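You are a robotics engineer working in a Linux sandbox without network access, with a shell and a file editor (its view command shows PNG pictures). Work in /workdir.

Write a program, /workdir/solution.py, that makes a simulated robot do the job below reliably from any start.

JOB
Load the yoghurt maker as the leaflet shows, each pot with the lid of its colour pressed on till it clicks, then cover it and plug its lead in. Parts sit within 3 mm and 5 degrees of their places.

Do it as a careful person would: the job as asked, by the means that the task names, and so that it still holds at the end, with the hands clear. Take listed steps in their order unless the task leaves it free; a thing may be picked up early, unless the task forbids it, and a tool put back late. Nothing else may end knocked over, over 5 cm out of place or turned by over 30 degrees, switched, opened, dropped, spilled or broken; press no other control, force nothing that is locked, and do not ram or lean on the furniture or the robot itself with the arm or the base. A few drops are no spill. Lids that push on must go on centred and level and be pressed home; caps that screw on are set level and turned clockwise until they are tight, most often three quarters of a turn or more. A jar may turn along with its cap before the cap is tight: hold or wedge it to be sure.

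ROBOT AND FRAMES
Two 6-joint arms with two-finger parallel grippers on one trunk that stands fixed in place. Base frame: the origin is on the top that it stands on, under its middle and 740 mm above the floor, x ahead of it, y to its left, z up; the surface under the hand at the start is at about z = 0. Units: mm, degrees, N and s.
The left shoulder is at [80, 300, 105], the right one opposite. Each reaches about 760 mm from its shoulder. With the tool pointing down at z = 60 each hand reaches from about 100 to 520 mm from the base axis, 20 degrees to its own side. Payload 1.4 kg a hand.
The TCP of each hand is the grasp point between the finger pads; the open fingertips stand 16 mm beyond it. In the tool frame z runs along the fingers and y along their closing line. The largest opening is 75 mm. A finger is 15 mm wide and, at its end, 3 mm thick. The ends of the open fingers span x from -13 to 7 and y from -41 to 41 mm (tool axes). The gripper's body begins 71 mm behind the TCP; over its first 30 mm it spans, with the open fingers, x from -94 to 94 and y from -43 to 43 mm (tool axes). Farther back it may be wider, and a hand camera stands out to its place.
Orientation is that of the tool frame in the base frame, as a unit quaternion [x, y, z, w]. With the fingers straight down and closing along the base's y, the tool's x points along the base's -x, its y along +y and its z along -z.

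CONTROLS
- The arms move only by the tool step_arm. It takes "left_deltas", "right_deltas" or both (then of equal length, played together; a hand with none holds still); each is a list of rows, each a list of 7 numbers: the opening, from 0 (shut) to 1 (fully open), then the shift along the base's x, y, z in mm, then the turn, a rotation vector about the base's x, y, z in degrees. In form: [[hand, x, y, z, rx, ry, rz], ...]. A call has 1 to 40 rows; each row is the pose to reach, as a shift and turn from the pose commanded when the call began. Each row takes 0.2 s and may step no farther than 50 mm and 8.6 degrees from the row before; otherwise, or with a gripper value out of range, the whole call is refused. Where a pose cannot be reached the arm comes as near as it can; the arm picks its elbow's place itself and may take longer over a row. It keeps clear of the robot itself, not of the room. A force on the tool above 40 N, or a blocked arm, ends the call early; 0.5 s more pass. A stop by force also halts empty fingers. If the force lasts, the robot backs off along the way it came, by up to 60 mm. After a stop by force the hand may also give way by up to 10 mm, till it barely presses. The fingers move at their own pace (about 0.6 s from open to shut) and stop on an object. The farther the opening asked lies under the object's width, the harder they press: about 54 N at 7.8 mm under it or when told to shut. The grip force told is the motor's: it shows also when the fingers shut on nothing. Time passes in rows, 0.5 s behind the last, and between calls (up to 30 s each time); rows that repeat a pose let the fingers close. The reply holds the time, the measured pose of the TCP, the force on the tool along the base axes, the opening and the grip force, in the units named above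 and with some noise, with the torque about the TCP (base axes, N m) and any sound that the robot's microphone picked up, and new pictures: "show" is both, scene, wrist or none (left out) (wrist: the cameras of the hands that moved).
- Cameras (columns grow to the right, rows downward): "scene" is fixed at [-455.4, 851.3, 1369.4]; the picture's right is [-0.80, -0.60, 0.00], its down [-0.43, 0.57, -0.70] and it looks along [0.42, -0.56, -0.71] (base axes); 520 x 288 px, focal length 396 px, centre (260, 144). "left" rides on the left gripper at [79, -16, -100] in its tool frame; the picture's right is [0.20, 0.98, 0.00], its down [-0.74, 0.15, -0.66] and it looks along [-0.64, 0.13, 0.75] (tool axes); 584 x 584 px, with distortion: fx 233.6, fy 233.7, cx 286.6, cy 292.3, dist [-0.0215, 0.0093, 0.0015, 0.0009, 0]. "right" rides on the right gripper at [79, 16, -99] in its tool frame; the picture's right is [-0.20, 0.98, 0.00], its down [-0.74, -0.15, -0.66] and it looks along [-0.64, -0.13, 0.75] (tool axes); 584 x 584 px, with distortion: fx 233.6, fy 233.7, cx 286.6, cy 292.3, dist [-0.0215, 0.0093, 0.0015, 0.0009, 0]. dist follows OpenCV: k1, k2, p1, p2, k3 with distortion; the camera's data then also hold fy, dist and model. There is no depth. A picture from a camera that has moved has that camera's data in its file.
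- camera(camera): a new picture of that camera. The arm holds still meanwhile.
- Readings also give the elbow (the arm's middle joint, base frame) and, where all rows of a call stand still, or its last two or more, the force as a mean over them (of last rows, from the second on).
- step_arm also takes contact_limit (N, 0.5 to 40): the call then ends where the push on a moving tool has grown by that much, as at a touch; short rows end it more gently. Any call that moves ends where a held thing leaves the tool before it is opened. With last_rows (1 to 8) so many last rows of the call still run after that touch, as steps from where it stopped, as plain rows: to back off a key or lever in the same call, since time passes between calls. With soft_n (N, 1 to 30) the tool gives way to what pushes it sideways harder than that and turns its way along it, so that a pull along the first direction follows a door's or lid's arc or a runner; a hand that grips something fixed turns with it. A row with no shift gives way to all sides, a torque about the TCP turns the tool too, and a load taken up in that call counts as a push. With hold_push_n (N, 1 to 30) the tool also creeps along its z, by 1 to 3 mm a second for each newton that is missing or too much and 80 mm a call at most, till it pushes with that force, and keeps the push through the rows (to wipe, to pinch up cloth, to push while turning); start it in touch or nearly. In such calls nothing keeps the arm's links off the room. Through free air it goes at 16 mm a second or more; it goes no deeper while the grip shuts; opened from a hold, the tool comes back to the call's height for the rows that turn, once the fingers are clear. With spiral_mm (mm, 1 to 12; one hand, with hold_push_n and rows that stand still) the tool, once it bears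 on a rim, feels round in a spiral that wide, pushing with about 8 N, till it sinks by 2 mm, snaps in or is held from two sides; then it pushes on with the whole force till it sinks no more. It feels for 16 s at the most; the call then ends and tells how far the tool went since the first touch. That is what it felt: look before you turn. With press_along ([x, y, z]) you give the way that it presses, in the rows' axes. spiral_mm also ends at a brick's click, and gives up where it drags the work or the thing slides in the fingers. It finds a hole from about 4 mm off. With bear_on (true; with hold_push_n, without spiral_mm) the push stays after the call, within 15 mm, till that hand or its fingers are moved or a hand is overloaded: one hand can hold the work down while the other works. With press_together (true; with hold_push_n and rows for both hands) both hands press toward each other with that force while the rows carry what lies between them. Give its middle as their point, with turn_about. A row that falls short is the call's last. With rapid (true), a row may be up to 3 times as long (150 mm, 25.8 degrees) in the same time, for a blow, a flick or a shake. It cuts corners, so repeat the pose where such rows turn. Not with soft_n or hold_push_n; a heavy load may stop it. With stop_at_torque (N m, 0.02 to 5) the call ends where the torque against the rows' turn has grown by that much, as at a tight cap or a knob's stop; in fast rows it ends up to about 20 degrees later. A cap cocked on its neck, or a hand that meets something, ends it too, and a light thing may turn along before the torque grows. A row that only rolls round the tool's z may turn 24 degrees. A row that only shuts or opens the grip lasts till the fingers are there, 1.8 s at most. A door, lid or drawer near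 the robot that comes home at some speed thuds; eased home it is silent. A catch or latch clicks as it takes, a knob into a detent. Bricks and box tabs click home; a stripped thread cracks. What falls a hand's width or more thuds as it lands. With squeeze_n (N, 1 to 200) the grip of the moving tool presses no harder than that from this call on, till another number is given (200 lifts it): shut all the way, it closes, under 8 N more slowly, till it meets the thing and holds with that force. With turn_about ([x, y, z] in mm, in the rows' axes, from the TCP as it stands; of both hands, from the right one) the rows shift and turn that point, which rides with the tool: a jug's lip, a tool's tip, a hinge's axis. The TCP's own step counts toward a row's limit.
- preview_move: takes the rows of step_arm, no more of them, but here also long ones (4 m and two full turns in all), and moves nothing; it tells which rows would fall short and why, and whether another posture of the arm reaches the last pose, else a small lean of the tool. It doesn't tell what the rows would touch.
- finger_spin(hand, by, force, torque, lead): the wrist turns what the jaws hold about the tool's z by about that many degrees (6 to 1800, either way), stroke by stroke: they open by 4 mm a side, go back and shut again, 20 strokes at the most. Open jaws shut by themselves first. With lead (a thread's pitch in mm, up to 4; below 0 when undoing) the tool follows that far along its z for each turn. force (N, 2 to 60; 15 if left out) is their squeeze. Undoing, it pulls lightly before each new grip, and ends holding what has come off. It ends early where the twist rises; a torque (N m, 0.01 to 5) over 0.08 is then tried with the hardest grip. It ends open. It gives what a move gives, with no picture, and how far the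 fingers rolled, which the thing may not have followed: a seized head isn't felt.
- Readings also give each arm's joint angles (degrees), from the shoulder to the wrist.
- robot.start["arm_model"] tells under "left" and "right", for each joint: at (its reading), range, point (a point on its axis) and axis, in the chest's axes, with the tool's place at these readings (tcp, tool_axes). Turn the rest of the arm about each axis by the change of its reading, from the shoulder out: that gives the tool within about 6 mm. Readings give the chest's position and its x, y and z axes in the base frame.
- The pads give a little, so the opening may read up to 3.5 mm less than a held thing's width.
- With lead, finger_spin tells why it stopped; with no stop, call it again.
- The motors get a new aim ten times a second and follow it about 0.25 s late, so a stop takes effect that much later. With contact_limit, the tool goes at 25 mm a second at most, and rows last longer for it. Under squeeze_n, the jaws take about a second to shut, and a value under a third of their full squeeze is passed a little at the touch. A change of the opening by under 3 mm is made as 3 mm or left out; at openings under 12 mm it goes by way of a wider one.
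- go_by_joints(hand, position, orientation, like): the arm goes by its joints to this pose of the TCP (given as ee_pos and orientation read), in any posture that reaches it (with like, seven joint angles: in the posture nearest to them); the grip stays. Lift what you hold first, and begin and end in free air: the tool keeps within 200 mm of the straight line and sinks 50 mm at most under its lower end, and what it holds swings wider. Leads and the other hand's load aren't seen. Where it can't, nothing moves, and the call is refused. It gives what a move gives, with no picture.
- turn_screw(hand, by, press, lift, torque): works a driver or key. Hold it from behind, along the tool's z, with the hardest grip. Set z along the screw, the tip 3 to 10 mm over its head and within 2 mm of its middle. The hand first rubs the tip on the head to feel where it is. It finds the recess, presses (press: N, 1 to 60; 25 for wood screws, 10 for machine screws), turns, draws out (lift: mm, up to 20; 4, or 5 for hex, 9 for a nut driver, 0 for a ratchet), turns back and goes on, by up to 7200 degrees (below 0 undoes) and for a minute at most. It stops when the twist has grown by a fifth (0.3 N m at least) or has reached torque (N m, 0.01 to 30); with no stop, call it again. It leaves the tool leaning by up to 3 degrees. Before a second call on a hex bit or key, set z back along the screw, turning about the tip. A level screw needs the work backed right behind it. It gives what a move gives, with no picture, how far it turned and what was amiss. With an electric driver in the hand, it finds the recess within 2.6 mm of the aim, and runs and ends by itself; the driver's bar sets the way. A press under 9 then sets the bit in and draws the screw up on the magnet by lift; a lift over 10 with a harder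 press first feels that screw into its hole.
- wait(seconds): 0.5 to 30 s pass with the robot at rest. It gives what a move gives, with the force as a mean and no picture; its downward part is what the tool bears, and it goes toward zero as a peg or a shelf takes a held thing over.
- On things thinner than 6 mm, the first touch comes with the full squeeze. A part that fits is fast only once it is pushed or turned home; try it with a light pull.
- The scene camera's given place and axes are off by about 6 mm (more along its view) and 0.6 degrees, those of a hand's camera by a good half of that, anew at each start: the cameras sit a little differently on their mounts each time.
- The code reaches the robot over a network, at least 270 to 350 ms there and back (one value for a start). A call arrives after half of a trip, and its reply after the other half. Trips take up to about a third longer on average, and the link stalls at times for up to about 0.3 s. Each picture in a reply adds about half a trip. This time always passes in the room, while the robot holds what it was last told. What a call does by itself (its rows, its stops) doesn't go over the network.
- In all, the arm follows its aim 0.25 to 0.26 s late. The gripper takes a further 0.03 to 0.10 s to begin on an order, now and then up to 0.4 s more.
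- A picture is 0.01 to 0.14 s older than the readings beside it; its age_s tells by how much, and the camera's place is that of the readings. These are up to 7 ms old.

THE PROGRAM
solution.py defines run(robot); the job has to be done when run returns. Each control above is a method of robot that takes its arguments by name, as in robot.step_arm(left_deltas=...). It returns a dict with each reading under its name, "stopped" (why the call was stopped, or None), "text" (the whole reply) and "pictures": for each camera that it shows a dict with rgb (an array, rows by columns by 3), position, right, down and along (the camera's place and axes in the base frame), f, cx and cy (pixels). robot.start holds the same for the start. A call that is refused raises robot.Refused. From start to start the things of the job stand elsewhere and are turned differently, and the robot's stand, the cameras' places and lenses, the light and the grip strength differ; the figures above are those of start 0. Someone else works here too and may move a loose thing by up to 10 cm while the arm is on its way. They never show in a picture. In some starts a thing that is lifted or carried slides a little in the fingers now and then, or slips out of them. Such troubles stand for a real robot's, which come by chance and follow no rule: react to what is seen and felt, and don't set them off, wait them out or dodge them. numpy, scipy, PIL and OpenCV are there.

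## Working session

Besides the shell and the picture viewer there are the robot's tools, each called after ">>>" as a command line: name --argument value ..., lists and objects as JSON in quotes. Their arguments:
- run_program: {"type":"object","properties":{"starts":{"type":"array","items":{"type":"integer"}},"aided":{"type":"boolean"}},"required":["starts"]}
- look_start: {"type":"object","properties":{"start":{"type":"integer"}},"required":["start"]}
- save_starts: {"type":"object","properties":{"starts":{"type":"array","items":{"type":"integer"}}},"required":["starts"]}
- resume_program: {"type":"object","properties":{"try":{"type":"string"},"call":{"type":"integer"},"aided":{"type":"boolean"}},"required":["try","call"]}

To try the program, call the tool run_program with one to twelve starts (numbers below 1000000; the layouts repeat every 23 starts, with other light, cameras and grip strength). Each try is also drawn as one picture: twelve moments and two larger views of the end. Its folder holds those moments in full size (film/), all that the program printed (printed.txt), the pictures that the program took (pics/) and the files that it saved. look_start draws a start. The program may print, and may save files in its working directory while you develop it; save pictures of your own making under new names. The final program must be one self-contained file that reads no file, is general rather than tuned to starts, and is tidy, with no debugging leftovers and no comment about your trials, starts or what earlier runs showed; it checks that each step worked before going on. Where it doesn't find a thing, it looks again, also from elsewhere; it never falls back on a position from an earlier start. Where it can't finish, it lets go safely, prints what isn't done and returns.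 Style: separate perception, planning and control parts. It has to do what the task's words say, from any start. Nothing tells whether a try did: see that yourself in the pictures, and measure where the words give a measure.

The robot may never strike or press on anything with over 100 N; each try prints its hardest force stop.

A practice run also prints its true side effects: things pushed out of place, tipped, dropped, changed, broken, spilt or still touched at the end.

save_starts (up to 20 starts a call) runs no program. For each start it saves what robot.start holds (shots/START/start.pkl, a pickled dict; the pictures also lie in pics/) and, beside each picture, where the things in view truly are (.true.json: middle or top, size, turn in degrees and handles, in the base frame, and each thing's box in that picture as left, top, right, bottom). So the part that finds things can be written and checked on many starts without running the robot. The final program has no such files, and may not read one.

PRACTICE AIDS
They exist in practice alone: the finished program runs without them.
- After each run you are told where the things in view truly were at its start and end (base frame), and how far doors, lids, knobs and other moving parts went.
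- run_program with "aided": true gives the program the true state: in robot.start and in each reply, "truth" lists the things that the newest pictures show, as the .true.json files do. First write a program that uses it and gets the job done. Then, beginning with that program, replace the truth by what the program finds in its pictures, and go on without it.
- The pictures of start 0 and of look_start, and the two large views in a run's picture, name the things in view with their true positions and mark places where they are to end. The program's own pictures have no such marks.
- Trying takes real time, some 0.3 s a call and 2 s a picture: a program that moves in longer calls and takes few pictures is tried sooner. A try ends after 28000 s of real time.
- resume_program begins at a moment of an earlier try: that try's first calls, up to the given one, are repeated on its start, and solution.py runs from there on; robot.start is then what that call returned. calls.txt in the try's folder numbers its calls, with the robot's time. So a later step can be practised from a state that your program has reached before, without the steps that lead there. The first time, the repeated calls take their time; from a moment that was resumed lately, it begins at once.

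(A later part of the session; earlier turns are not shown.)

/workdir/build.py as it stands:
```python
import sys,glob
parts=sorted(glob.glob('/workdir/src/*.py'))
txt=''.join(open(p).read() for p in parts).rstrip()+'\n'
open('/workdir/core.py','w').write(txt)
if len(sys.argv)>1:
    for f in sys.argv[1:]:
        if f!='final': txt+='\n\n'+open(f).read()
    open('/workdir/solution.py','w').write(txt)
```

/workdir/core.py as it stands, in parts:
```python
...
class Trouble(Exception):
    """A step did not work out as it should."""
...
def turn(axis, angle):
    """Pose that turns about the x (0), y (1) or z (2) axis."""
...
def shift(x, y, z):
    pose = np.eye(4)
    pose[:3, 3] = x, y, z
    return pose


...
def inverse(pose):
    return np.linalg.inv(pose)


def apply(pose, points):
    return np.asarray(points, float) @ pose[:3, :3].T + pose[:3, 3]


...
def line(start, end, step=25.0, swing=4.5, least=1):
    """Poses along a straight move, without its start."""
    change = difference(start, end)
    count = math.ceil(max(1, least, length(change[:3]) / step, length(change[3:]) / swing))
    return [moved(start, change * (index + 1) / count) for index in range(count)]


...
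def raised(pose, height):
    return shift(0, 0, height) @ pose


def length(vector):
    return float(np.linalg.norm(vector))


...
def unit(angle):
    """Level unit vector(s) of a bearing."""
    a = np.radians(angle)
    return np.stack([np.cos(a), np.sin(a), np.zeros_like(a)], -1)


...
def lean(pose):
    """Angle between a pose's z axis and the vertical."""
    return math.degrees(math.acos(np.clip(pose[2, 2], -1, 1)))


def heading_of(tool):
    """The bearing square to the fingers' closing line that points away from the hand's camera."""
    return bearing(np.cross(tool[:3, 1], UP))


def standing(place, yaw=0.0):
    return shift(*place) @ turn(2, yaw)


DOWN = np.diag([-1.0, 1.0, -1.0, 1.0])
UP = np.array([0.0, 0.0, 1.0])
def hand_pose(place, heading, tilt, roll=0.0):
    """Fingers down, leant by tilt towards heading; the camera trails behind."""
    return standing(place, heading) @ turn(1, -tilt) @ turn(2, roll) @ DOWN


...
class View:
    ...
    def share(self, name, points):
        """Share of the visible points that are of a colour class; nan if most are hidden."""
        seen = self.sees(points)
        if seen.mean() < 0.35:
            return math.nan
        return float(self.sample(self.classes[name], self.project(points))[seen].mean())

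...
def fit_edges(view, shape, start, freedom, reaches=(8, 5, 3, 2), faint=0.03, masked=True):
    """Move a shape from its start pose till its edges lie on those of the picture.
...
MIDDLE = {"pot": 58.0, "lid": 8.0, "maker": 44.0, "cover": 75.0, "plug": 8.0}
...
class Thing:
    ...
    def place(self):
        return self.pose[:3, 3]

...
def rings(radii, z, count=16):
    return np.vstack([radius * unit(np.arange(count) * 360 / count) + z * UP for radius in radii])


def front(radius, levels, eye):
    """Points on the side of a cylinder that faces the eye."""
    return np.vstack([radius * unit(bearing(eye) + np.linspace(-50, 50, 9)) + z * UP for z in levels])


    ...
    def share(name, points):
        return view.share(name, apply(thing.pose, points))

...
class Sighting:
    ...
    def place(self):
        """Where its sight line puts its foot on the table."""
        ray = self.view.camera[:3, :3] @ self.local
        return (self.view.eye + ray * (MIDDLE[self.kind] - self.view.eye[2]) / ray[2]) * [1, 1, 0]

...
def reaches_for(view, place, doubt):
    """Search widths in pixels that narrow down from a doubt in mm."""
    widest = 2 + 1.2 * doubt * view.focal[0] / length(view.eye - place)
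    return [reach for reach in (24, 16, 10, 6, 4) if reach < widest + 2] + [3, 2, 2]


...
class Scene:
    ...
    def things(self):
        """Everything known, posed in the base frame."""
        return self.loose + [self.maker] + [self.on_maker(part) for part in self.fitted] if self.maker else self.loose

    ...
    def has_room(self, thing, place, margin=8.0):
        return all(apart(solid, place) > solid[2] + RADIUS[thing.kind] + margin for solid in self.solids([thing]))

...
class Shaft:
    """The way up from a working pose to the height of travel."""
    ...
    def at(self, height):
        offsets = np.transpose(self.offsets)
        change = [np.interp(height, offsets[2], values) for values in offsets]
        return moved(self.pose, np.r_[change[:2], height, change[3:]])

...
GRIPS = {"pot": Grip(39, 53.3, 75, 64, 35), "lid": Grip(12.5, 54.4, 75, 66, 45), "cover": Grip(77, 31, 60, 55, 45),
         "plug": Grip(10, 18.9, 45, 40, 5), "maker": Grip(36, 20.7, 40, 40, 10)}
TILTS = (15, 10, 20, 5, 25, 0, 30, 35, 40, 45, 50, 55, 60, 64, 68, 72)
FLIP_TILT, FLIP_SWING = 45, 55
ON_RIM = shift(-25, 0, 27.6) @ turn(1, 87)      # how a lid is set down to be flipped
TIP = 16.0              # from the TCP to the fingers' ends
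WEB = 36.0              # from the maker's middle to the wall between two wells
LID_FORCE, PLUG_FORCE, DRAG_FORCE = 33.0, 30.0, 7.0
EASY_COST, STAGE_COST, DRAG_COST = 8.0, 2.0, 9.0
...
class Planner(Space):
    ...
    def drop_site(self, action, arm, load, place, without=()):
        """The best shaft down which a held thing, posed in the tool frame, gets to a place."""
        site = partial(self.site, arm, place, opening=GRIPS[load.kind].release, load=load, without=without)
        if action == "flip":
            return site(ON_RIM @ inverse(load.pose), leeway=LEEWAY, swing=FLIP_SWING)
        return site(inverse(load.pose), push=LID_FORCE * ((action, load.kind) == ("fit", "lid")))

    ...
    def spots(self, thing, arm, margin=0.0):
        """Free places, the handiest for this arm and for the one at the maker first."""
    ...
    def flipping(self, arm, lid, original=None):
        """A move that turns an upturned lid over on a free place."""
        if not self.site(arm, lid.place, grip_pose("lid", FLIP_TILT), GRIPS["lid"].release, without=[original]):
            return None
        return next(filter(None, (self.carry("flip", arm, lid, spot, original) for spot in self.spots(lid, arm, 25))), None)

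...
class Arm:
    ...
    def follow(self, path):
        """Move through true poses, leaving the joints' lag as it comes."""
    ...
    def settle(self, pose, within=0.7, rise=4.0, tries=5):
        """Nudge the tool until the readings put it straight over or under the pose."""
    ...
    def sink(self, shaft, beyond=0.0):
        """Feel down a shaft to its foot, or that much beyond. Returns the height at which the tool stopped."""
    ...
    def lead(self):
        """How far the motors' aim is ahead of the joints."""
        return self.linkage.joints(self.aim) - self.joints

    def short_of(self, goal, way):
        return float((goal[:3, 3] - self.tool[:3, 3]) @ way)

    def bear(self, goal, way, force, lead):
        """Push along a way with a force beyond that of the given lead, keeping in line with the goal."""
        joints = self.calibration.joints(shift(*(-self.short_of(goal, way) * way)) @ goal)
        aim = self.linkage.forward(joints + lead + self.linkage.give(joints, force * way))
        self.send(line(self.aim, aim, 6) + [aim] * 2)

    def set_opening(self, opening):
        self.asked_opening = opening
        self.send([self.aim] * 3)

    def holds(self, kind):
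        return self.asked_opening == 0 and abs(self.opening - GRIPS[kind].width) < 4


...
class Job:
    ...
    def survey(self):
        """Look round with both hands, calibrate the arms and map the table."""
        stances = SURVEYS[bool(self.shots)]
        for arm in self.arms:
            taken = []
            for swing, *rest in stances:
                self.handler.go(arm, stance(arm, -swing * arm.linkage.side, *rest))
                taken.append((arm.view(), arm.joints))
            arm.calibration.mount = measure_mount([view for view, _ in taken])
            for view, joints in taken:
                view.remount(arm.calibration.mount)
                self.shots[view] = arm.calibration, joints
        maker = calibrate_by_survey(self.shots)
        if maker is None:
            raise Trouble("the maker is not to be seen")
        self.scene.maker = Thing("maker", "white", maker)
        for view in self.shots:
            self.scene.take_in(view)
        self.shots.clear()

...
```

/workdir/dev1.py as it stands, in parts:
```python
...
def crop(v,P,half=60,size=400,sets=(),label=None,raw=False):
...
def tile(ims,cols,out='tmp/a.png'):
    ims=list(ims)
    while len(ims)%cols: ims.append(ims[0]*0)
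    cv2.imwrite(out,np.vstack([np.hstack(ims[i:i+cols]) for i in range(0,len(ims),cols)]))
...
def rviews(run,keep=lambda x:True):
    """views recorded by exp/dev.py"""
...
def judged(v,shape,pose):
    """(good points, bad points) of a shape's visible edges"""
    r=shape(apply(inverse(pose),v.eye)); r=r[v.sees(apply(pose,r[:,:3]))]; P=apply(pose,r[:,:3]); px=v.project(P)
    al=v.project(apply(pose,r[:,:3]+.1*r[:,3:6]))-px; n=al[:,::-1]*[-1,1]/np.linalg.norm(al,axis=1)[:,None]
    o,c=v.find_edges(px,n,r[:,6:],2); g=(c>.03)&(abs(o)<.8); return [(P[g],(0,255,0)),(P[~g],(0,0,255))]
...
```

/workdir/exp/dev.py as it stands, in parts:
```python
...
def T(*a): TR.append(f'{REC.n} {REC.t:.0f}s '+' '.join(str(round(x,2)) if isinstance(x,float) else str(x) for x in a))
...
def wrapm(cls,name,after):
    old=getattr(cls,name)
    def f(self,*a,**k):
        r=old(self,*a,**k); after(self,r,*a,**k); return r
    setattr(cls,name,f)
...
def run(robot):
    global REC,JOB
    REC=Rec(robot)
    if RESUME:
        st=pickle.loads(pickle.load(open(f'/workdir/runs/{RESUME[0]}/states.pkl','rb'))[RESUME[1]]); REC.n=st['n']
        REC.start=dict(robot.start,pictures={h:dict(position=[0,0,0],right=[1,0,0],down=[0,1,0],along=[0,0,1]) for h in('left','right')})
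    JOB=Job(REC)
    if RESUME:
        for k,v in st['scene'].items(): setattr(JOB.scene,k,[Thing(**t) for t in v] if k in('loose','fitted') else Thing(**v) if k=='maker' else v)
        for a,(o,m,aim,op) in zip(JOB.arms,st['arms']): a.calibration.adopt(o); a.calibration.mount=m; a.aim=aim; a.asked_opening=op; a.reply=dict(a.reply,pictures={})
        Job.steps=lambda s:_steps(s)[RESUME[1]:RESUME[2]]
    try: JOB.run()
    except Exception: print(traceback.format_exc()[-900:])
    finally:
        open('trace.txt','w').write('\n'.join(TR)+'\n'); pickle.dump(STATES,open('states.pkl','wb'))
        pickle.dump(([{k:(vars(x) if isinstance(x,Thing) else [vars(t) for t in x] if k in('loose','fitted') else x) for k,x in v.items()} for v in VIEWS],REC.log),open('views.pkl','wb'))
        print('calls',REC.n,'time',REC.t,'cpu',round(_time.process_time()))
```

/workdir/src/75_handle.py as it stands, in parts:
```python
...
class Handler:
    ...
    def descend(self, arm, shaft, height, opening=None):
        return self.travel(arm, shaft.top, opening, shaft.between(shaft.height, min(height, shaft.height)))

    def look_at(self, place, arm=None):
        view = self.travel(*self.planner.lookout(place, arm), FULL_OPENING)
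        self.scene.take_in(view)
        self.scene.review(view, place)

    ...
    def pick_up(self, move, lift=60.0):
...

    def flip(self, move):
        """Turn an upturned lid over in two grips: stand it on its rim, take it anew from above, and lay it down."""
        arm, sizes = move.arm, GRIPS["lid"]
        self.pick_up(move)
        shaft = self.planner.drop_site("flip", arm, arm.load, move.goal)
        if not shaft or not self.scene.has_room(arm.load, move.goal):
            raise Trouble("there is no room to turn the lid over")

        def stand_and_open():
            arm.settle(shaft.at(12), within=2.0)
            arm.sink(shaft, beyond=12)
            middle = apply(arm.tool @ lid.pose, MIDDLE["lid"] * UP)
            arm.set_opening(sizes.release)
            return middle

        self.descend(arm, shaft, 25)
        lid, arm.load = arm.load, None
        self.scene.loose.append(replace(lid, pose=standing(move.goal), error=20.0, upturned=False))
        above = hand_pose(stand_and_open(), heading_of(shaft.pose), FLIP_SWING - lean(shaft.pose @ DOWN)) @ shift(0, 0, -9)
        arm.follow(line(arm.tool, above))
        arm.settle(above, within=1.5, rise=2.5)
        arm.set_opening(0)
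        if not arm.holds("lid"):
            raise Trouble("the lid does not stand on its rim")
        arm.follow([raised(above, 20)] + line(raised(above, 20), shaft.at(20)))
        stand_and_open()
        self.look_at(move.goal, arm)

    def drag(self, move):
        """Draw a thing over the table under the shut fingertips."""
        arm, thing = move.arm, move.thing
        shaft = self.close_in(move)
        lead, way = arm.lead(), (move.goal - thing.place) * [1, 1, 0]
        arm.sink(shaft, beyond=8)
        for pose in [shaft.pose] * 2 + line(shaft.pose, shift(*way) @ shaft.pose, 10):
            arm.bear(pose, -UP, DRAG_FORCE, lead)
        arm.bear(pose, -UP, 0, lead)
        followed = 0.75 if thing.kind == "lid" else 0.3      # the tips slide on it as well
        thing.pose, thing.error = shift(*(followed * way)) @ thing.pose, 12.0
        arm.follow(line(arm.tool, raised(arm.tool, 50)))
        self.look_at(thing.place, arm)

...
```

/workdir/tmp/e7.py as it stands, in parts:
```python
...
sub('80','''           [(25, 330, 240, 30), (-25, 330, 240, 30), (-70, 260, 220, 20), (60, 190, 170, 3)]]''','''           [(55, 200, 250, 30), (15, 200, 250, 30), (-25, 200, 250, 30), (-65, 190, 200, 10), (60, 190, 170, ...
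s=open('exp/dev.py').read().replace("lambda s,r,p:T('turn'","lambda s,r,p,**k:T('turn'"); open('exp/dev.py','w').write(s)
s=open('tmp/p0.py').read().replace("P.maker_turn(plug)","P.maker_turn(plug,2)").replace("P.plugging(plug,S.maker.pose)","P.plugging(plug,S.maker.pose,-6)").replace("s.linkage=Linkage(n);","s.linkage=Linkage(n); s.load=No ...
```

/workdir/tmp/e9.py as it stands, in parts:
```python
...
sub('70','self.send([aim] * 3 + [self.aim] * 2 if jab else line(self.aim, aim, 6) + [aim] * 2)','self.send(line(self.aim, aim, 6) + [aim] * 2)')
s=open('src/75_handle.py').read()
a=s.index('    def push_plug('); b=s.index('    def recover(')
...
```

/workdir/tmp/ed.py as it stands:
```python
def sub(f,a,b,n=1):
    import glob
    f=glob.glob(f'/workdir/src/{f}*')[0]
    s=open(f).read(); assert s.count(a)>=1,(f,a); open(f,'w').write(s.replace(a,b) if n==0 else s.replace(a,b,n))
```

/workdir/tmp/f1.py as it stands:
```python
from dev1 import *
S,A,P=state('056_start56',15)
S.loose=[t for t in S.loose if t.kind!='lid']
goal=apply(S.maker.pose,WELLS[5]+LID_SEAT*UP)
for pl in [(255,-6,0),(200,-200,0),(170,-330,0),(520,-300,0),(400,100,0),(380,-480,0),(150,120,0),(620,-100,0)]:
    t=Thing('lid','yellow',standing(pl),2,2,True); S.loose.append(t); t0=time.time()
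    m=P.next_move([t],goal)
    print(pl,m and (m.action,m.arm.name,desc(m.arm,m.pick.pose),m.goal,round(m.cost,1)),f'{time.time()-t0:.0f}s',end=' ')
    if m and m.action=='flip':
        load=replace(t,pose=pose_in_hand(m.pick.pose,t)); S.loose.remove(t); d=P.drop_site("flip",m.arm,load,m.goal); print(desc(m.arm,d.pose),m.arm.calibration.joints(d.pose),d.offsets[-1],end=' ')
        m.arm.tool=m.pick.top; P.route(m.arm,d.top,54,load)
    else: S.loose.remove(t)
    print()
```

```bash
cd /workdir; grep -vE " maker | drift|load|bear|hollow" runs/062_start56/trace.txt | cut -c1-120 | sed 's/array//' | grep -E "flip|sink|lookout|confirm|STEP|!|TROUB" | head -60
```

```text
308 0s STEP 9 lid_pot ('white', 0) cpu1
308 0s plan 1 flip right white lid [340.4 277.2   0. ] t45/0 [ 270. -465.    0.] 7.72
312 590s  confirm white lid True [340.5 281.3   7.1] 1.00/47 (([331., 276.,   0.]), 0)
312 590s plan 1 flip left white lid [340.5 281.3   7.1] t45/0 [180.  45.   0.] 7.81
314 604s ! right hand out of reach, approached as far as the arm can: row 14 (row 14: joint 4 at its end (1 is at the sh
316 612s  confirm white lid True [343.3 277.6   0.9] 1.00/48 (([331., 276.,   0.]), 0)
323 621s  sink 0.29 off [-0.9 -0. ] F [-0.1  0.1  1.8]
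335 647s  sink 3.04 off [-1.  -0.1] F [1.5 1.1 5.7]
350 672s  sink -1.46 off [-1.1 -0.6] F [-0.3  0.8  5.6]
351 674s ! left hand out of reach, approached as far as the arm can: row 1 (row 1: the arm can't take that pose from thi
351 674s lookout [180.  45.   0.]
353 682s  confirm white lid True [169.8  45.6   3.3] 1.00/47 (([158.,  39.,  13.]), 145)
353 682s plan 1 flip right white lid [169.8  45.6   3.3] t45/15 [ 270. -465.    0.] 7.46
356 701s  confirm white lid True [166.1  47.6   4.6] 1.00/46 (([158.,  39.,  13.]), 145)
356 701s plan 1 flip right white lid [166.1  47.6   4.6] t45/-15 [ 270. -465.    0.] 7.46
359 708s  confirm white lid True [168.8  47.7   4.9] 1.00/47 (([158.,  39.,  13.]), 145)
366 718s  sink -0.29 off [-0.4  0.6] F [0.2 0.1 0.9]
380 748s  sink -0.88 off [-0.4  1. ] F [-2.9 -1.2  7.7]
385 757s TROUBLE lid_pot the lid does not stand on its rim
389 769s  confirm white lid True [ 309.5 -433.4    1.8] 0.98/45 (([ 296., -433.,    0.]), 180)
392 783s  confirm white lid False [ 309.5 -433.4    1.8] 0.61/28 (([ 296., -433.,    0.]), 180)
392 783s TROUBLE lid_pot the white lid is no longer where it was
396 797s  confirm white lid False [ 307.7 -434.1    0. ] 0.67/31 (([ 296., -433.,    0.]), 180)
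396 797s lookout [ 307.7 -434.1    0. ]
398 804s lookout [ 458.7 -296.     0.3]
402 820s  confirm white lid False [ 308.2 -433.2    0. ] 0.64/29 (([ 296., -433.,    0.]), 180)
402 820s lookout [ 308.2 -433.2    0. ]
404 827s lookout [ 458.7 -296.     0.3]
408 843s  confirm white lid False [ 308.2 -433.2    0. ] 0.69/31 (([ 296., -433.,    0.]), 180)
408 843s lookout [ 308.2 -433.2    0. ]
410 850s lookout [ 458.7 -296.     0.3]
414 865s  confirm white lid False [ 307.8 -433.5    0. ] 0.64/29 (([ 296., -433.,    0.]), 180)
414 865s lookout [ 307.8 -433.5    0. ]
416 872s lookout [ 458.7 -296.     0.3]
420 888s  confirm white lid False [ 307.8 -433.4    0. ] 0.70/32 (([ 296., -433.,    0.]), 180)
420 888s lookout [ 307.8 -433.4    0. ]
422 894s lookout [ 458.7 -296.     0.3]
426 910s  confirm white lid False [ 307.9 -433.6    0. ] 0.67/31 (([ 296., -433.,    0.]), 180)
426 910s lookout [ 307.9 -433.6    0. ]
428 917s lookout [ 458.7 -296.     0.3]
432 933s  confirm white lid False [ 307.6 -433.4    0. ] 0.67/31 (([ 296., -433.,    0.]), 180)
432 933s lookout [ 307.6 -433.4    0. ]
434 940s lookout [ 458.7 -296.     0.3]
438 956s  confirm white lid False [ 307.6 -433.9    0. ] 0.71/32 (([ 296., -433.,    0.]), 180)
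438 956s lookout [ 307.6 -433.9    0. ]
440 963s lookout [ 458.7 -296.     0.3]
444 978s  confirm white lid False [ 308.  -433.4    0. ] 0.67/31 (([ 296., -433.,    0.]), 180)
444 978s lookout [ 308.  -433.4    0. ]
446 985s lookout [ 458.7 -296.     0.3]
450 1000s  confirm white lid False [ 307.8 -433.4    0. ] 0.67/30 (([ 296., -433.,    0.]), 180)
450 1000s TROUBLE lid_pot the lid could not be fetched
452 1003s lookout [ 307.8 -433.4    0. ]
454 1010s lookout [ 458.7 -296.     0.3]
458 1026s  confirm white lid False [ 307.7 -433.4    0. ] 0.65/30 (([ 296., -433.,    0.]), 180)
458 1026s lookout [ 307.7 -433.4    0. ]
460 1033s lookout [ 458.7 -296.     0.3]
464 1049s  confirm white lid False [ 307.8 -433.5    0. ] 0.67/30 (([ 296., -433.,    0.]), 180)
464 1049s lookout [ 307.8 -433.5    0. ]
466 1056s lookout [ 458.7 -296.     0.3]
470 1071s  confirm white lid False [ 307.7 -433.7    0. ] 0.62/28 (([ 296., -433.,    0.]), 180)
```

```bash
cd /workdir; cat > tmp/f3.py <<'E'
from dev1 import *
V=rviews('062_start56',lambda x:x['n'] in(389,392,396,398,402,404))
ims=[]
for n,v in V.items():
    t=Thing('lid','white',standing((308.5,-433.4,2)))
    v.blockers=[o.blocker for o in v.scene.things() if o.kind!='lid' or o.place[2]>20]
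    f=fit_edges(v,t.edges,t.pose,[8,8,5,0,0,0],reaches_for(v,t.place,8)); t.pose=f.pose
    eye=apply(inverse(t.pose),v.eye)
    print(n,f.share,f.count,t.place,v.share('table',apply(t.pose,front(39,(0,),eye))),v.share('pale',apply(t.pose,rings((6,13,19,24),15))),v.level)
    h=int(60*233/length(v.eye-t.place)); ims.append(crop(v,t.place+8*UP,h,330,judged(v,t.edges,t.pose),label=f'{n} {v.bys[0]}'))
tile(ims[:12],3)
E
./py tmp/f3.py
```

```text
389 0.9782608695652174 45 [ 309.51 -433.35    1.82] 1.0 1.0 168.27471923828125
392 0.967741935483871 30 [ 309.62 -431.98    1.41] nan 0.9437021613121033 168.39227294921875
396 0.8484848484848485 28 [ 308.22 -433.05    2.32] nan 1.0 176.53182983398438
398 0.9787234042553191 46 [ 309.22 -430.92    2.05] 0.8888888955116272 1.0 181.3160858154297
402 0.875 28 [ 308.68 -432.15    2.43] nan 1.0 161.24488830566406
404 0.9574468085106383 45 [ 309.13 -431.45    2.21] 0.8888888955116272 1.0 190.33572387695312
```

View /workdir/tmp/a.png

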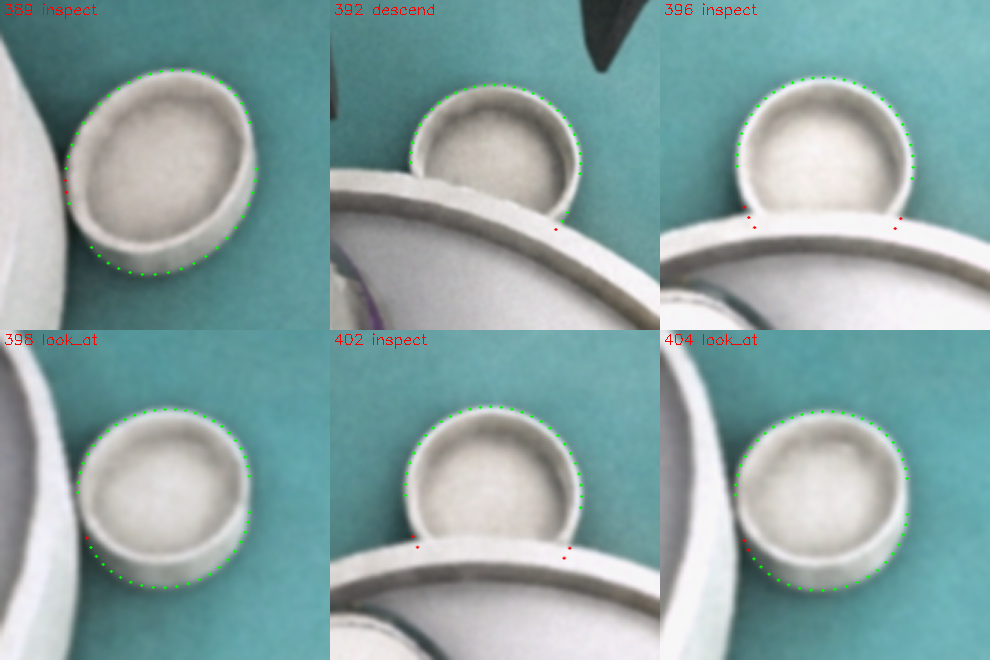

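```bash
cd /workdir; PYTHONPATH=tmp python3 - <<'E'
from ed import sub
sub('80','self.scene.maker = Thing("maker", "white", maker)','self.scene.maker = Thing("maker", "white", maker, error=3.0)')
sub('65','shift(-25, 0, 27.6) @ turn(1, 87)','shift(-8, 0, 27.6) @ turn(1, 85)')
sub('65','self.spots(lid, arm, 25)','self.spots(lid, arm, 40)')
s=open('src/75_handle.py').read()
a=s.index('    def flip(self'); b=s.index('    def drag(self')
s=s[:a]+'''    def flip(self, move):
        """Turn an upturned lid over in two grips: stand it on its rim, take it anew from above, and lay it down."""
        arm = move.arm
        self.pick_up(move)
        shaft = self.planner.drop_site("flip", arm, arm.load, move.goal)
        if not shaft or not self.scene.has_room(arm.load, move.goal):
            raise Trouble("there is no room to turn the lid over")
        heading, middle = heading_of(shaft.pose), apply(shaft.pose @ arm.load.pose, MIDDLE["lid"] * UP)
        above = hand_pose(middle, heading, FLIP_SWING - lean(shaft.pose @ DOWN)) @ shift(0, 0, -9)
        self.descend(arm, shaft, 25)
        arm.settle(shaft.at(12), within=2.0)
        self.scene.loose.append(replace(arm.load, pose=standing(move.goal), error=20.0, upturned=False))
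        arm.load, lead = None, arm.lead()
        arm.sink(shaft, beyond=12)
        arm.set_opening(arm.opening - 0.5)      # held this lightly, it rights itself under a push
        for onward, force in ((4, 8), (9, 8), (4, 0)):
            arm.bear(shift(*(onward * unit(heading))) @ shaft.pose, -UP, force, lead)
        arm.set_opening(GRIPS["lid"].release)
        arm.follow(line(arm.tool, above))
        arm.settle(above, within=1.5, rise=2.5)
        arm.set_opening(0)
        if arm.holds("lid"):
            arm.follow([raised(above, 20)] + line(raised(above, 20), shaft.at(20)))
            arm.sink(shaft, beyond=12)
        arm.set_opening(GRIPS["lid"].release)
        self.look_at(move.goal, arm)

'''+s[b:]
open('src/75_handle.py','w').write(s)
s=open('exp/dev.py').read()
s=s.replace("        Job.steps=lambda","        JOB.scene.maker.error=3.0\n        Job.steps=lambda")
open('exp/dev.py','w').write(s)
E
./py tmp/f1.py | cut -c1-120;  EXTRA=exp/fl.py ./mk 056_start56 9 14
```

```text
(255, -6, 0) ('flip', 'left', 't45/0', array([195.,   0.,   0.]), np.float64(6.9)) 1s t40/88 [ 41.89  32.86 100.44  66.8
(200, -200, 0) ('flip', 'left', 't45/0', array([195.,   0.,   0.]), np.float64(6.9)) 1s t40/88 [ 41.89  32.86 100.44  66
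(170, -330, 0) ('drag', 'right', 't5/-30', array([ 193.15, -336.31,    0.  ]), np.float64(14.7)) 6s 
(520, -300, 0) None 2s 
(400, 100, 0) ('flip', 'left', 't45/0', array([195.,   0.,   0.]), np.float64(6.9)) 0s t40/88 [ 41.89  32.86 100.44  66.
(380, -480, 0) ('flip', 'right', 't45/31', array([ 315., -495.,    0.]), np.float64(7.7)) 0s t40/-88 [-62.07  32.27 101.
(150, 120, 0) ('flip', 'right', 't45/0', array([180.,   0.,   0.]), np.float64(7.3)) 1s t40/-88 [42.15 33.98 99.18 71.33
(620, -100, 0) ('flip', 'right', 't45/30', array([225., -30.,   0.]), np.float64(8.6)) 5s t40/88 [ 82.47  31.87 102.33  
308 577s STEP 9 lid_pot ('white', 0) cpu90
```

>>> resume_program --try "056_start56" --call 308 --aided true

```text
start 56: the program ran to its end; ended at 1093 s after 256 calls; force stops 0; side effects: none; picture: runs/063_start56/film.png
truly, at the start (base frame, mm): yoghurt maker middle [352.0, -292.0, 26.0], turned -90.0 degrees; plain yoghurt pot middle [152.0, -487.0, 32.0], turned 11.0 degrees; damson yoghurt pot middle [169.0, -310.0, 32.0], turned 91.0 degrees; quince yoghurt pot middle [407.0, -480.0, 32.0], turned 51.0 degrees; damson yoghurt pot middle [491.0, -627.0, 32.0], turned 115.0 degrees; quince yoghurt pot middle [74.0, -573.0, 32.0], turned -100.0 degrees; damson yoghurt pot middle [538.0, -536.0, 32.0], turned -105.0 degrees; quince yoghurt pot middle [548.0, -245.0, 32.0], turned 21.0 degrees; clear cover middle [521.0, 30.0, 42.0], turned -94.0 degrees; white pot lid middle [331.0, 276.0, 8.0], turned -127.0 degrees; purple pot lid middle [73.0, 136.0, 8.0], turned -176.0 degrees; yellow pot lid middle [252.0, -51.0, 8.0], turned -83.0 degrees; purple pot lid middle [115.0, -45.0, 8.0], turned -66.0 degrees; yellow pot lid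 middle [267.0, -700.0, 8.0], turned -163.0 degrees; purple pot lid middle [138.0, -158.0, 8.0], turned 68.0 degrees; yellow pot lid middle [345.0, 91.0, 8.0], turned -96.0 degrees
truly, at the end (base frame, mm): 
    ~~~~~~~^^
  File "solution.py", line 2273, in run
    trouble = self.attempt(action, arguments)
  File "solution.py", line 2353, in att
    return _att(self,action,args)
  File "solution.py", line 2263, in attempt
    trouble = self.quietly(action, *arguments)
  File "solution.py", line 2313, in f
    r=old(self,*a,**k); after(self,r,*a,**k); return r
  File "solution.py", line 2255, in quietly
    action(*arguments)
    ~~~~~~^^^^^^^^^^^^
  File "solution.py", line 2391, in lid_pot
    try: return _lp(self,colour,well)
                ~~~^^^^^^^^^^^^^^^^^^
  File "solution.py", line 2215, in lid_pot
    arm = self.fetch("lid", colour, seat)
  File "solution.py", line 2180, in fetch
    actions[move.action](move)
    ~~~~~~~~~~~~~~~~~~~~^^^^^^
  File "solution.py", line 2403, in flip
    if NF[0]>7: raise KeyError('enough')
                ^^^^^^^^^^^^^^^^^^^^^^^^
KeyError: 'enough'

calls 564 time 1091.2 cpu 28
```

```bash
cd /workdir; grep -vE " maker | drift|load|hollow|bear [0-9]+\.0" runs/063_start56/trace.txt | cut -c1-110 | sed 's/array//' | grep -E "sink|lookout|confirm|STEP|TROUB|bear" | head -100 | awk '!(/confirm/ && last ~ /confirm/) {print} {last=$0}'
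```

```text
308 0s STEP 9 lid_pot ('white', 0) cpu1
311 591s  confirm white lid True [343.7 278.7  -0.4] 1.00/46 (([331., 276.,   0.]), 0)
321 606s  sink 0.15 off [0.7 0.6] F [0.3 0.1 1.4]
332 630s  sink 3.56 off [-1.5 -0.9] F [2.9 0.6 5.4]
334 634s   bear 8 [-1.1 -1.4  2.1  0.2  0.6  0. ] [-4.3 -0.6  4.8] False
335 635s   bear 8 [-2.7 -2.5  1.8  0.7  1.1  0.6] [-5.2 -1.5  5.9] False
336 638s   bear 0 [-1.8 -1.2  3.8  0.3  0.9  0.6] [0.9 0.  1. ] False
341 648s lookout [180.  60.   0.]
346 675s  confirm white lid True [217.1  79.5   4.3] 1.00/46 (([206.,  77.,   0.]), 180)
359 696s  sink 0.23 off [0.3 0.3] F [-1.2 -0.3  1.1]
372 725s  sink 1.12 off [0.3 1.2] F [-3.1 -5.2  7.8]
374 729s   bear 8 [-0.3  2.  -2.5  0.9  0.6 -0.3] [-0.9  0.4  7.5] False
375 730s   bear 8 [ 1.2  3.9 -3.4  2.1  0.2 -0.6] [0.9 2.6 9.2] False
376 732s   bear 0 [ 0.4  2.3 -1.3  1.8 -0.3 -0.5] [-0.2 -1.1  2.9] False
381 743s lookout [ 255. -480.    0.]
384 751s  confirm white lid True [ 283.8 -460.2    2.2] 0.98/45 (([ 271., -461.,    0.]), 180)
397 772s  sink 0.48 off [-0.2 -0.9] F [0.5 0.1 0.8]
409 794s  sink 0.27 off [0.3 0.6] F [-3.9 -3.1  9.3]
411 797s   bear 8 [ 0.8  1.6 -1.2  1.1  0.1 -0.6] [0.3 0.2 5.7] False
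412 798s   bear 8 [ 1.   1.9 -1.8  1.3  0.7 -0.6] [1.  4.3 6.1] False
413 800s   bear 0 [ 0.3  0.1  0.3  1.1  0.1 -0.5] [-1.  -2.8  2. ] False
419 812s lookout [ 270. -480.    0.]
421 819s  confirm white lid True [ 305.8 -468.6    2.5] 0.98/45 (([ 289., -471.,   11.]), 150)
432 838s  sink -0.01 off [-0.5  0.6] F [ 0.4 -0.4  0.9]
444 861s  sink 0.62 off [0.6 0.8] F [-1.8 -3.   6.6]
446 864s   bear 8 [ 1.4  2.2 -1.   1.3 -0.  -0.7] [-0.4  1.   9.7] False
447 866s   bear 8 [ 3.   4.3 -1.3  2.4 -0.  -1.2] [3.4 4.4 7.1] False
448 868s   bear 0 [ 1.8  1.9  0.8  2.1 -0.1 -0.9] [ 0.2 -2.1  4.8] False
453 878s lookout [ 315. -495.    0.]
455 884s  confirm white lid True [ 323.5 -461.6    2.3] 0.98/45 (([ 310., -462.,    0.]), 180)
466 903s  sink -0.28 off [0.7 0.1] F [-0.6 -1.6  1.7]
479 928s  sink 0.13 off [0.2 1.2] F [-1.5 -0.3  6.1]
481 931s   bear 8 [ 0.8  3.3 -1.   1.2  0.2 -0.5] [ 0.2 -0.6  6.7] False
482 933s   bear 8 [ 2.   5.2 -1.3  1.8  0.3 -1. ] [3.7 4.9 6.4] False
483 935s   bear 0 [ 0.7  3.6  0.5  1.6 -0.4 -1.1] [ 0.6 -2.4  2.2] False
488 945s lookout [ 315. -495.    0.]
490 952s  confirm white lid True [ 342.2 -481.3    2.5] 0.98/46 (([ 329., -487.,   12.]), 148)
500 969s  sink 0.68 off [0. 0.] F [0.1 0.6 1.4]
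512 992s  sink -0.3 off [0.2 0.8] F [-1.1 -1.1  6.6]
514 995s   bear 8 [ 0.2  1.6 -1.6  1.5  0.1 -0.8] [0.4 2.8 6.2] False
515 997s   bear 8 [ 1.6  4.2 -1.8  2.   0.4 -1.1] [3.4 4.4 6.9] False
516 999s   bear 0 [ 0.8  1.9  0.6  2.   0.1 -1. ] [0.7 0.4 0.5] False
521 1009s lookout [ 315. -495.    0.]
523 1016s  confirm white lid True [ 326.1 -466.     2.6] 0.96/44 (([ 301., -497.,   20.]), 93)
535 1036s  sink 0.68 off [0.3 0.1] F [-1.9 -1.3  2.7]
548 1060s  sink -0.07 off [0.4 0.8] F [-2.4  0.9  5.6]
550 1063s   bear 8 [ 0.8  2.2 -1.8  1.6  0.2 -0.6] [-1.2  2.7  7.5] False
551 1064s   bear 8 [ 2.4  4.4 -1.9  2.2  0.2 -0.9] [0.9 4.  8.3] False
552 1067s   bear 0 [ 2.2  3.3 -0.   2.  -0.3 -0.7] [ 0.1 -2.7  3.9] False
559 1079s lookout [ 315. -495.    0.]
561 1086s  confirm white lid True [ 341.9 -480.7    2.5] 0.98/46 (([ 331., -483.,   10.]), 154)
```

```bash
cd /workdir; PYTHONPATH=tmp python3 - <<'E'
from ed import sub
sub('65','shift(-8, 0, 27.6) @ turn(1, 85)','shift(-20, 0, 27.3) @ turn(1, 82)')
sub('65','FLIP_TILT, FLIP_SWING = 45, 55','FLIP_TILT, FLIP_SWING = 45, 50')
sub('65','LID_FORCE, PLUG_FORCE, DRAG_FORCE = 33.0, 30.0, 7.0','LID_FORCE, PLUG_FORCE, DRAG_FORCE, FLIP_FORCE = 33.0, 30.0, 7.0, 14.0')
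s=open('src/75_handle.py').read()
a=s.index('    def flip(self'); b=s.index('    def drag(self')
s=s[:a]+'''    def flip(self, move):
        """Stand an upturned lid on its rim and wheel it over between the fingers, which hold it only lightly for that."""
        arm = move.arm
        self.pick_up(move)
        lid, shaft = arm.load, self.planner.drop_site("flip", arm, arm.load, move.goal)
        if not shaft or not self.scene.has_room(lid, move.goal):
            raise Trouble("there is no room to turn the lid over")
        self.descend(arm, shaft, 25)
        arm.settle(shaft.at(12), within=2.0)
        self.scene.loose.append(replace(lid, pose=standing(move.goal), error=20.0, upturned=False))
        arm.load, lead, onward = None, arm.lead(), shift(*(5 * unit(heading_of(shaft.pose))))
        arm.sink(shaft, beyond=12)
        arm.set_opening(arm.opening - 0.8)
        touch = pose = arm.tool
        for _ in range(8):
            if arm.short_of(touch, UP) < 8:
                pose = onward @ pose
                arm.bear(pose, -UP, FLIP_FORCE, lead)
        arm.bear(pose, -UP, 0, lead)
        arm.set_opening(GRIPS["lid"].release)
        if arm.short_of(touch, UP) < 8:
            self.lay_down(arm, apply(arm.tool @ lid.pose, MIDDLE["lid"] * UP))
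        self.look_at(move.goal, arm)

    def lay_down(self, arm, middle):
        """If a lid stands on its rim between the open fingers, take it from above and lay it over forwards."""
        leaning = arm.tool
        above = hand_pose(middle, heading_of(leaning), FLIP_SWING - lean(leaning @ DOWN)) @ shift(0, 0, -9)
        arm.follow(line(leaning, above))
        arm.settle(above, within=1.5, rise=2.5)
        arm.set_opening(0)
        if arm.holds("lid"):
            arm.follow([raised(above, 20)] + line(raised(above, 20), raised(leaning, 20)))
            arm.sink(Shaft(leaning), beyond=12)
        arm.set_opening(GRIPS["lid"].release)

'''+s[b:]
open('src/75_handle.py','w').write(s)
E
sed -i 's/NF\[0\]>7/NF[0]>10/' exp/fl.py; cat >> exp/fl.py <<'E'
wrapm(Handler,'lay_down',lambda s,r,a,m:T(' LAYDOWN'))
wrapm(Arm,'set_opening',lambda a,r,o:T(' open',float(o),a.opening,a.reply[a.name+'_grasp_force']))
E
EXTRA=exp/fl.py ./mk 056_start56 9 14
```

```text
308 577s STEP 9 lid_pot ('white', 0) cpu90
```

>>> resume_program --try "056_start56" --call 308 --aided true

```text
start 56: the program ran to its end; ended at 1087 s after 172 calls; force stops 0; side effects: ym lid on the floor; picture: runs/064_start56/film.png
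truly, at the start (base frame, mm): yoghurt maker middle [352.0, -292.0, 26.0], turned -90.0 degrees; plain yoghurt pot middle [152.0, -487.0, 32.0], turned 11.0 degrees; damson yoghurt pot middle [169.0, -310.0, 32.0], turned 91.0 degrees; quince yoghurt pot middle [407.0, -480.0, 32.0], turned 51.0 degrees; damson yoghurt pot middle [491.0, -627.0, 32.0], turned 115.0 degrees; quince yoghurt pot middle [74.0, -573.0, 32.0], turned -100.0 degrees; damson yoghurt pot middle [538.0, -536.0, 32.0], turned -105.0 degrees; quince yoghurt pot middle [548.0, -245.0, 32.0], turned 21.0 degrees; clear cover middle [521.0, 30.0, 42.0], turned -94.0 degrees; white pot lid middle [331.0, 276.0, 8.0], turned -127.0 degrees; purple pot lid middle [73.0, 136.0, 8.0], turned -176.0 degrees; yellow pot lid middle [252.0, -51.0, 8.0], turned -83.0 degrees; purple pot lid middle [115.0, -45.0, 8.0], turned -66.0 degrees; yellow pot lid middle [267.0, -700.0, 8.0], turned -163.0 degrees; purple pot lid middle [138.0, -158.0, 8.0], turned 68.0 degrees; yellow pot lid middle [345.0, 91.0, 8.0], turned -96.0 degrees
truly, at the end (base frame, mm): yoghurt maker middle [353.0, -292.0, 26.0], turned -90.0 degrees; plain yoghurt pot middle [354.0, -300.0, 56.0], turned 72.0 degrees; damson yoghurt pot middle [416.0, -264.0, 56.0], turned 126.0 degrees; quince yoghurt pot middle [292.0, -336.0, 56.0], turned 86.0 degrees; damson yoghurt pot middle [354.0, -372.0, 56.0], turned 153.0 degrees; quince yoghurt pot middle [354.0, -229.0, 56.0], turned -15.0 degrees; damson yoghurt pot middle [292.0, -265.0, 56.0], turned -72.0 degrees; quince yoghurt pot middle [417.0, -335.0, 56.0], turned 9.0 degrees; clear cover middle [521.0, 30.0, 42.0], turned -94.0 degrees; white pot lid middle [-351.0, -392.0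, -720.0], turned -161.0 degrees; purple pot lid middle [73.0, 136.0, 8.0], turned -176.0 degrees; yellow pot lid middle [252.0, -51.0, 8.0], turned -83.0 degrees; purple pot lid middle [115.0, -45.0, 8.0], turned -66.0 degrees; yellow pot lid middle [267.0, -700.0, 8.0], turned -163.0 degrees; purple pot lid middle [138.0, -158.0, 8.0], turned 68.0 degrees; yellow pot lid middle [345.0, 91.0, 8.0], turned -96.0 degrees
373 lid_pot ('white', 0) the left arm was stopped
404 lid_pot ('white', 0) no white lid is to be found within reach
428 lid_pot ('white', 0) no white lid is to be found within reach
453 lid_pot ('white', 0) no white lid is to be found within reach
477 lid_pot ('white', 0) no white lid is to be found within reach
Could not press a white lid on the pot in well 0: no white lid is to be found within reach.
Not done: press a white lid on the pot in well 0; press a purple lid on the pot in well 2; press a purple lid on the pot in well 4; press a purple lid on the pot in well 6; press a yellow lid on the pot in well 1.
calls 480 time 1086.6 cpu 49
```

```bash
cd /workdir; grep -vE " maker | drift|load|hollow" runs/064_start56/trace.txt | cut -c1-100 | sed 's/array//' | awk '/open 5[0-9]/{p=1} p{print} /confirm/{p=0} /STEP|TROUB/{print}' | head -130
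```

```text
308 0s STEP 9 lid_pot ('white', 0) cpu0
334 633s  open 53.2 54.4 12.6
335 636s   bear 14.0 [ 1.1 -0.2 -3.9  0.7  0.2  0.4] [-2.5 -1.3 11.9] False
336 637s   bear 14.0 [-2.4 -2.  -4.5  0.3  1.8  1. ] [-2.2 -1.4 14. ] False
337 638s   bear 14.0 [-4.6 -3.  -4.6  0.   2.1  1. ] [-4.1 -1.9 12.3] False
338 640s   bear 14.0 [-3.6 -2.1 -6.3  0.4  1.6  0.8] [-2.3  0.7 11.1] False
339 641s   bear 14.0 [  5.2   2.2 -19.9   2.1  -2.6  -0.4] [0.5 0.4 8.9] False
340 644s   bear 0 [  0.4   0.4 -18.5   1.   -0.    0.3] [ 2.7 -0.9 12. ] False
341 646s  open 66.0 66.2 0.1
341 646s lookout [180.  60.   0.]
344 654s  confirm white lid True [197.9  68.6   2.7] 1.00/46 (([185.,  66.,  10.]), 158)
371 703s  open 54.0 55.1 7.3
372 706s   bear 14.0 [ 0.8 -1.  -4.4  0.8  0.5  0.5] [ 0.   0.5 12.2] False
373 708s ! stopped in row 4 (left hand): the held thing left the tool; the commanded pose is now the
373 708s TROUBLE lid_pot the left arm was stopped
373 708s TROUBLE lid_pot the left arm was stopped
375 712s plan 1 fit right white lid [180.  60.   0.] t15/0 [ 368.7 -296.9   76.8] 3.11
379 736s  confirm white lid False [180.  60.   0.] 0.04/2 (([115., -45.,   0.]), 0)
404 830s TROUBLE lid_pot no white lid is to be found within reach
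428 911s TROUBLE lid_pot no white lid is to be found within reach
453 994s TROUBLE lid_pot no white lid is to be found within reach
477 1075s TROUBLE lid_pot no white lid is to be found within reach
```

```bash
cd /workdir && wc -l src/*
```

```text
    22 src/10_head.py
   172 src/20_geometry.py
   224 src/30_view.py
   207 src/40_shapes.py
   206 src/45_find.py
    98 src/50_calibrate.py
   192 src/55_scene.py
   237 src/60_room.py
   219 src/65_plan.py
   147 src/70_control.py
   380 src/75_handle.py
   191 src/80_job.py
  2295 total
```

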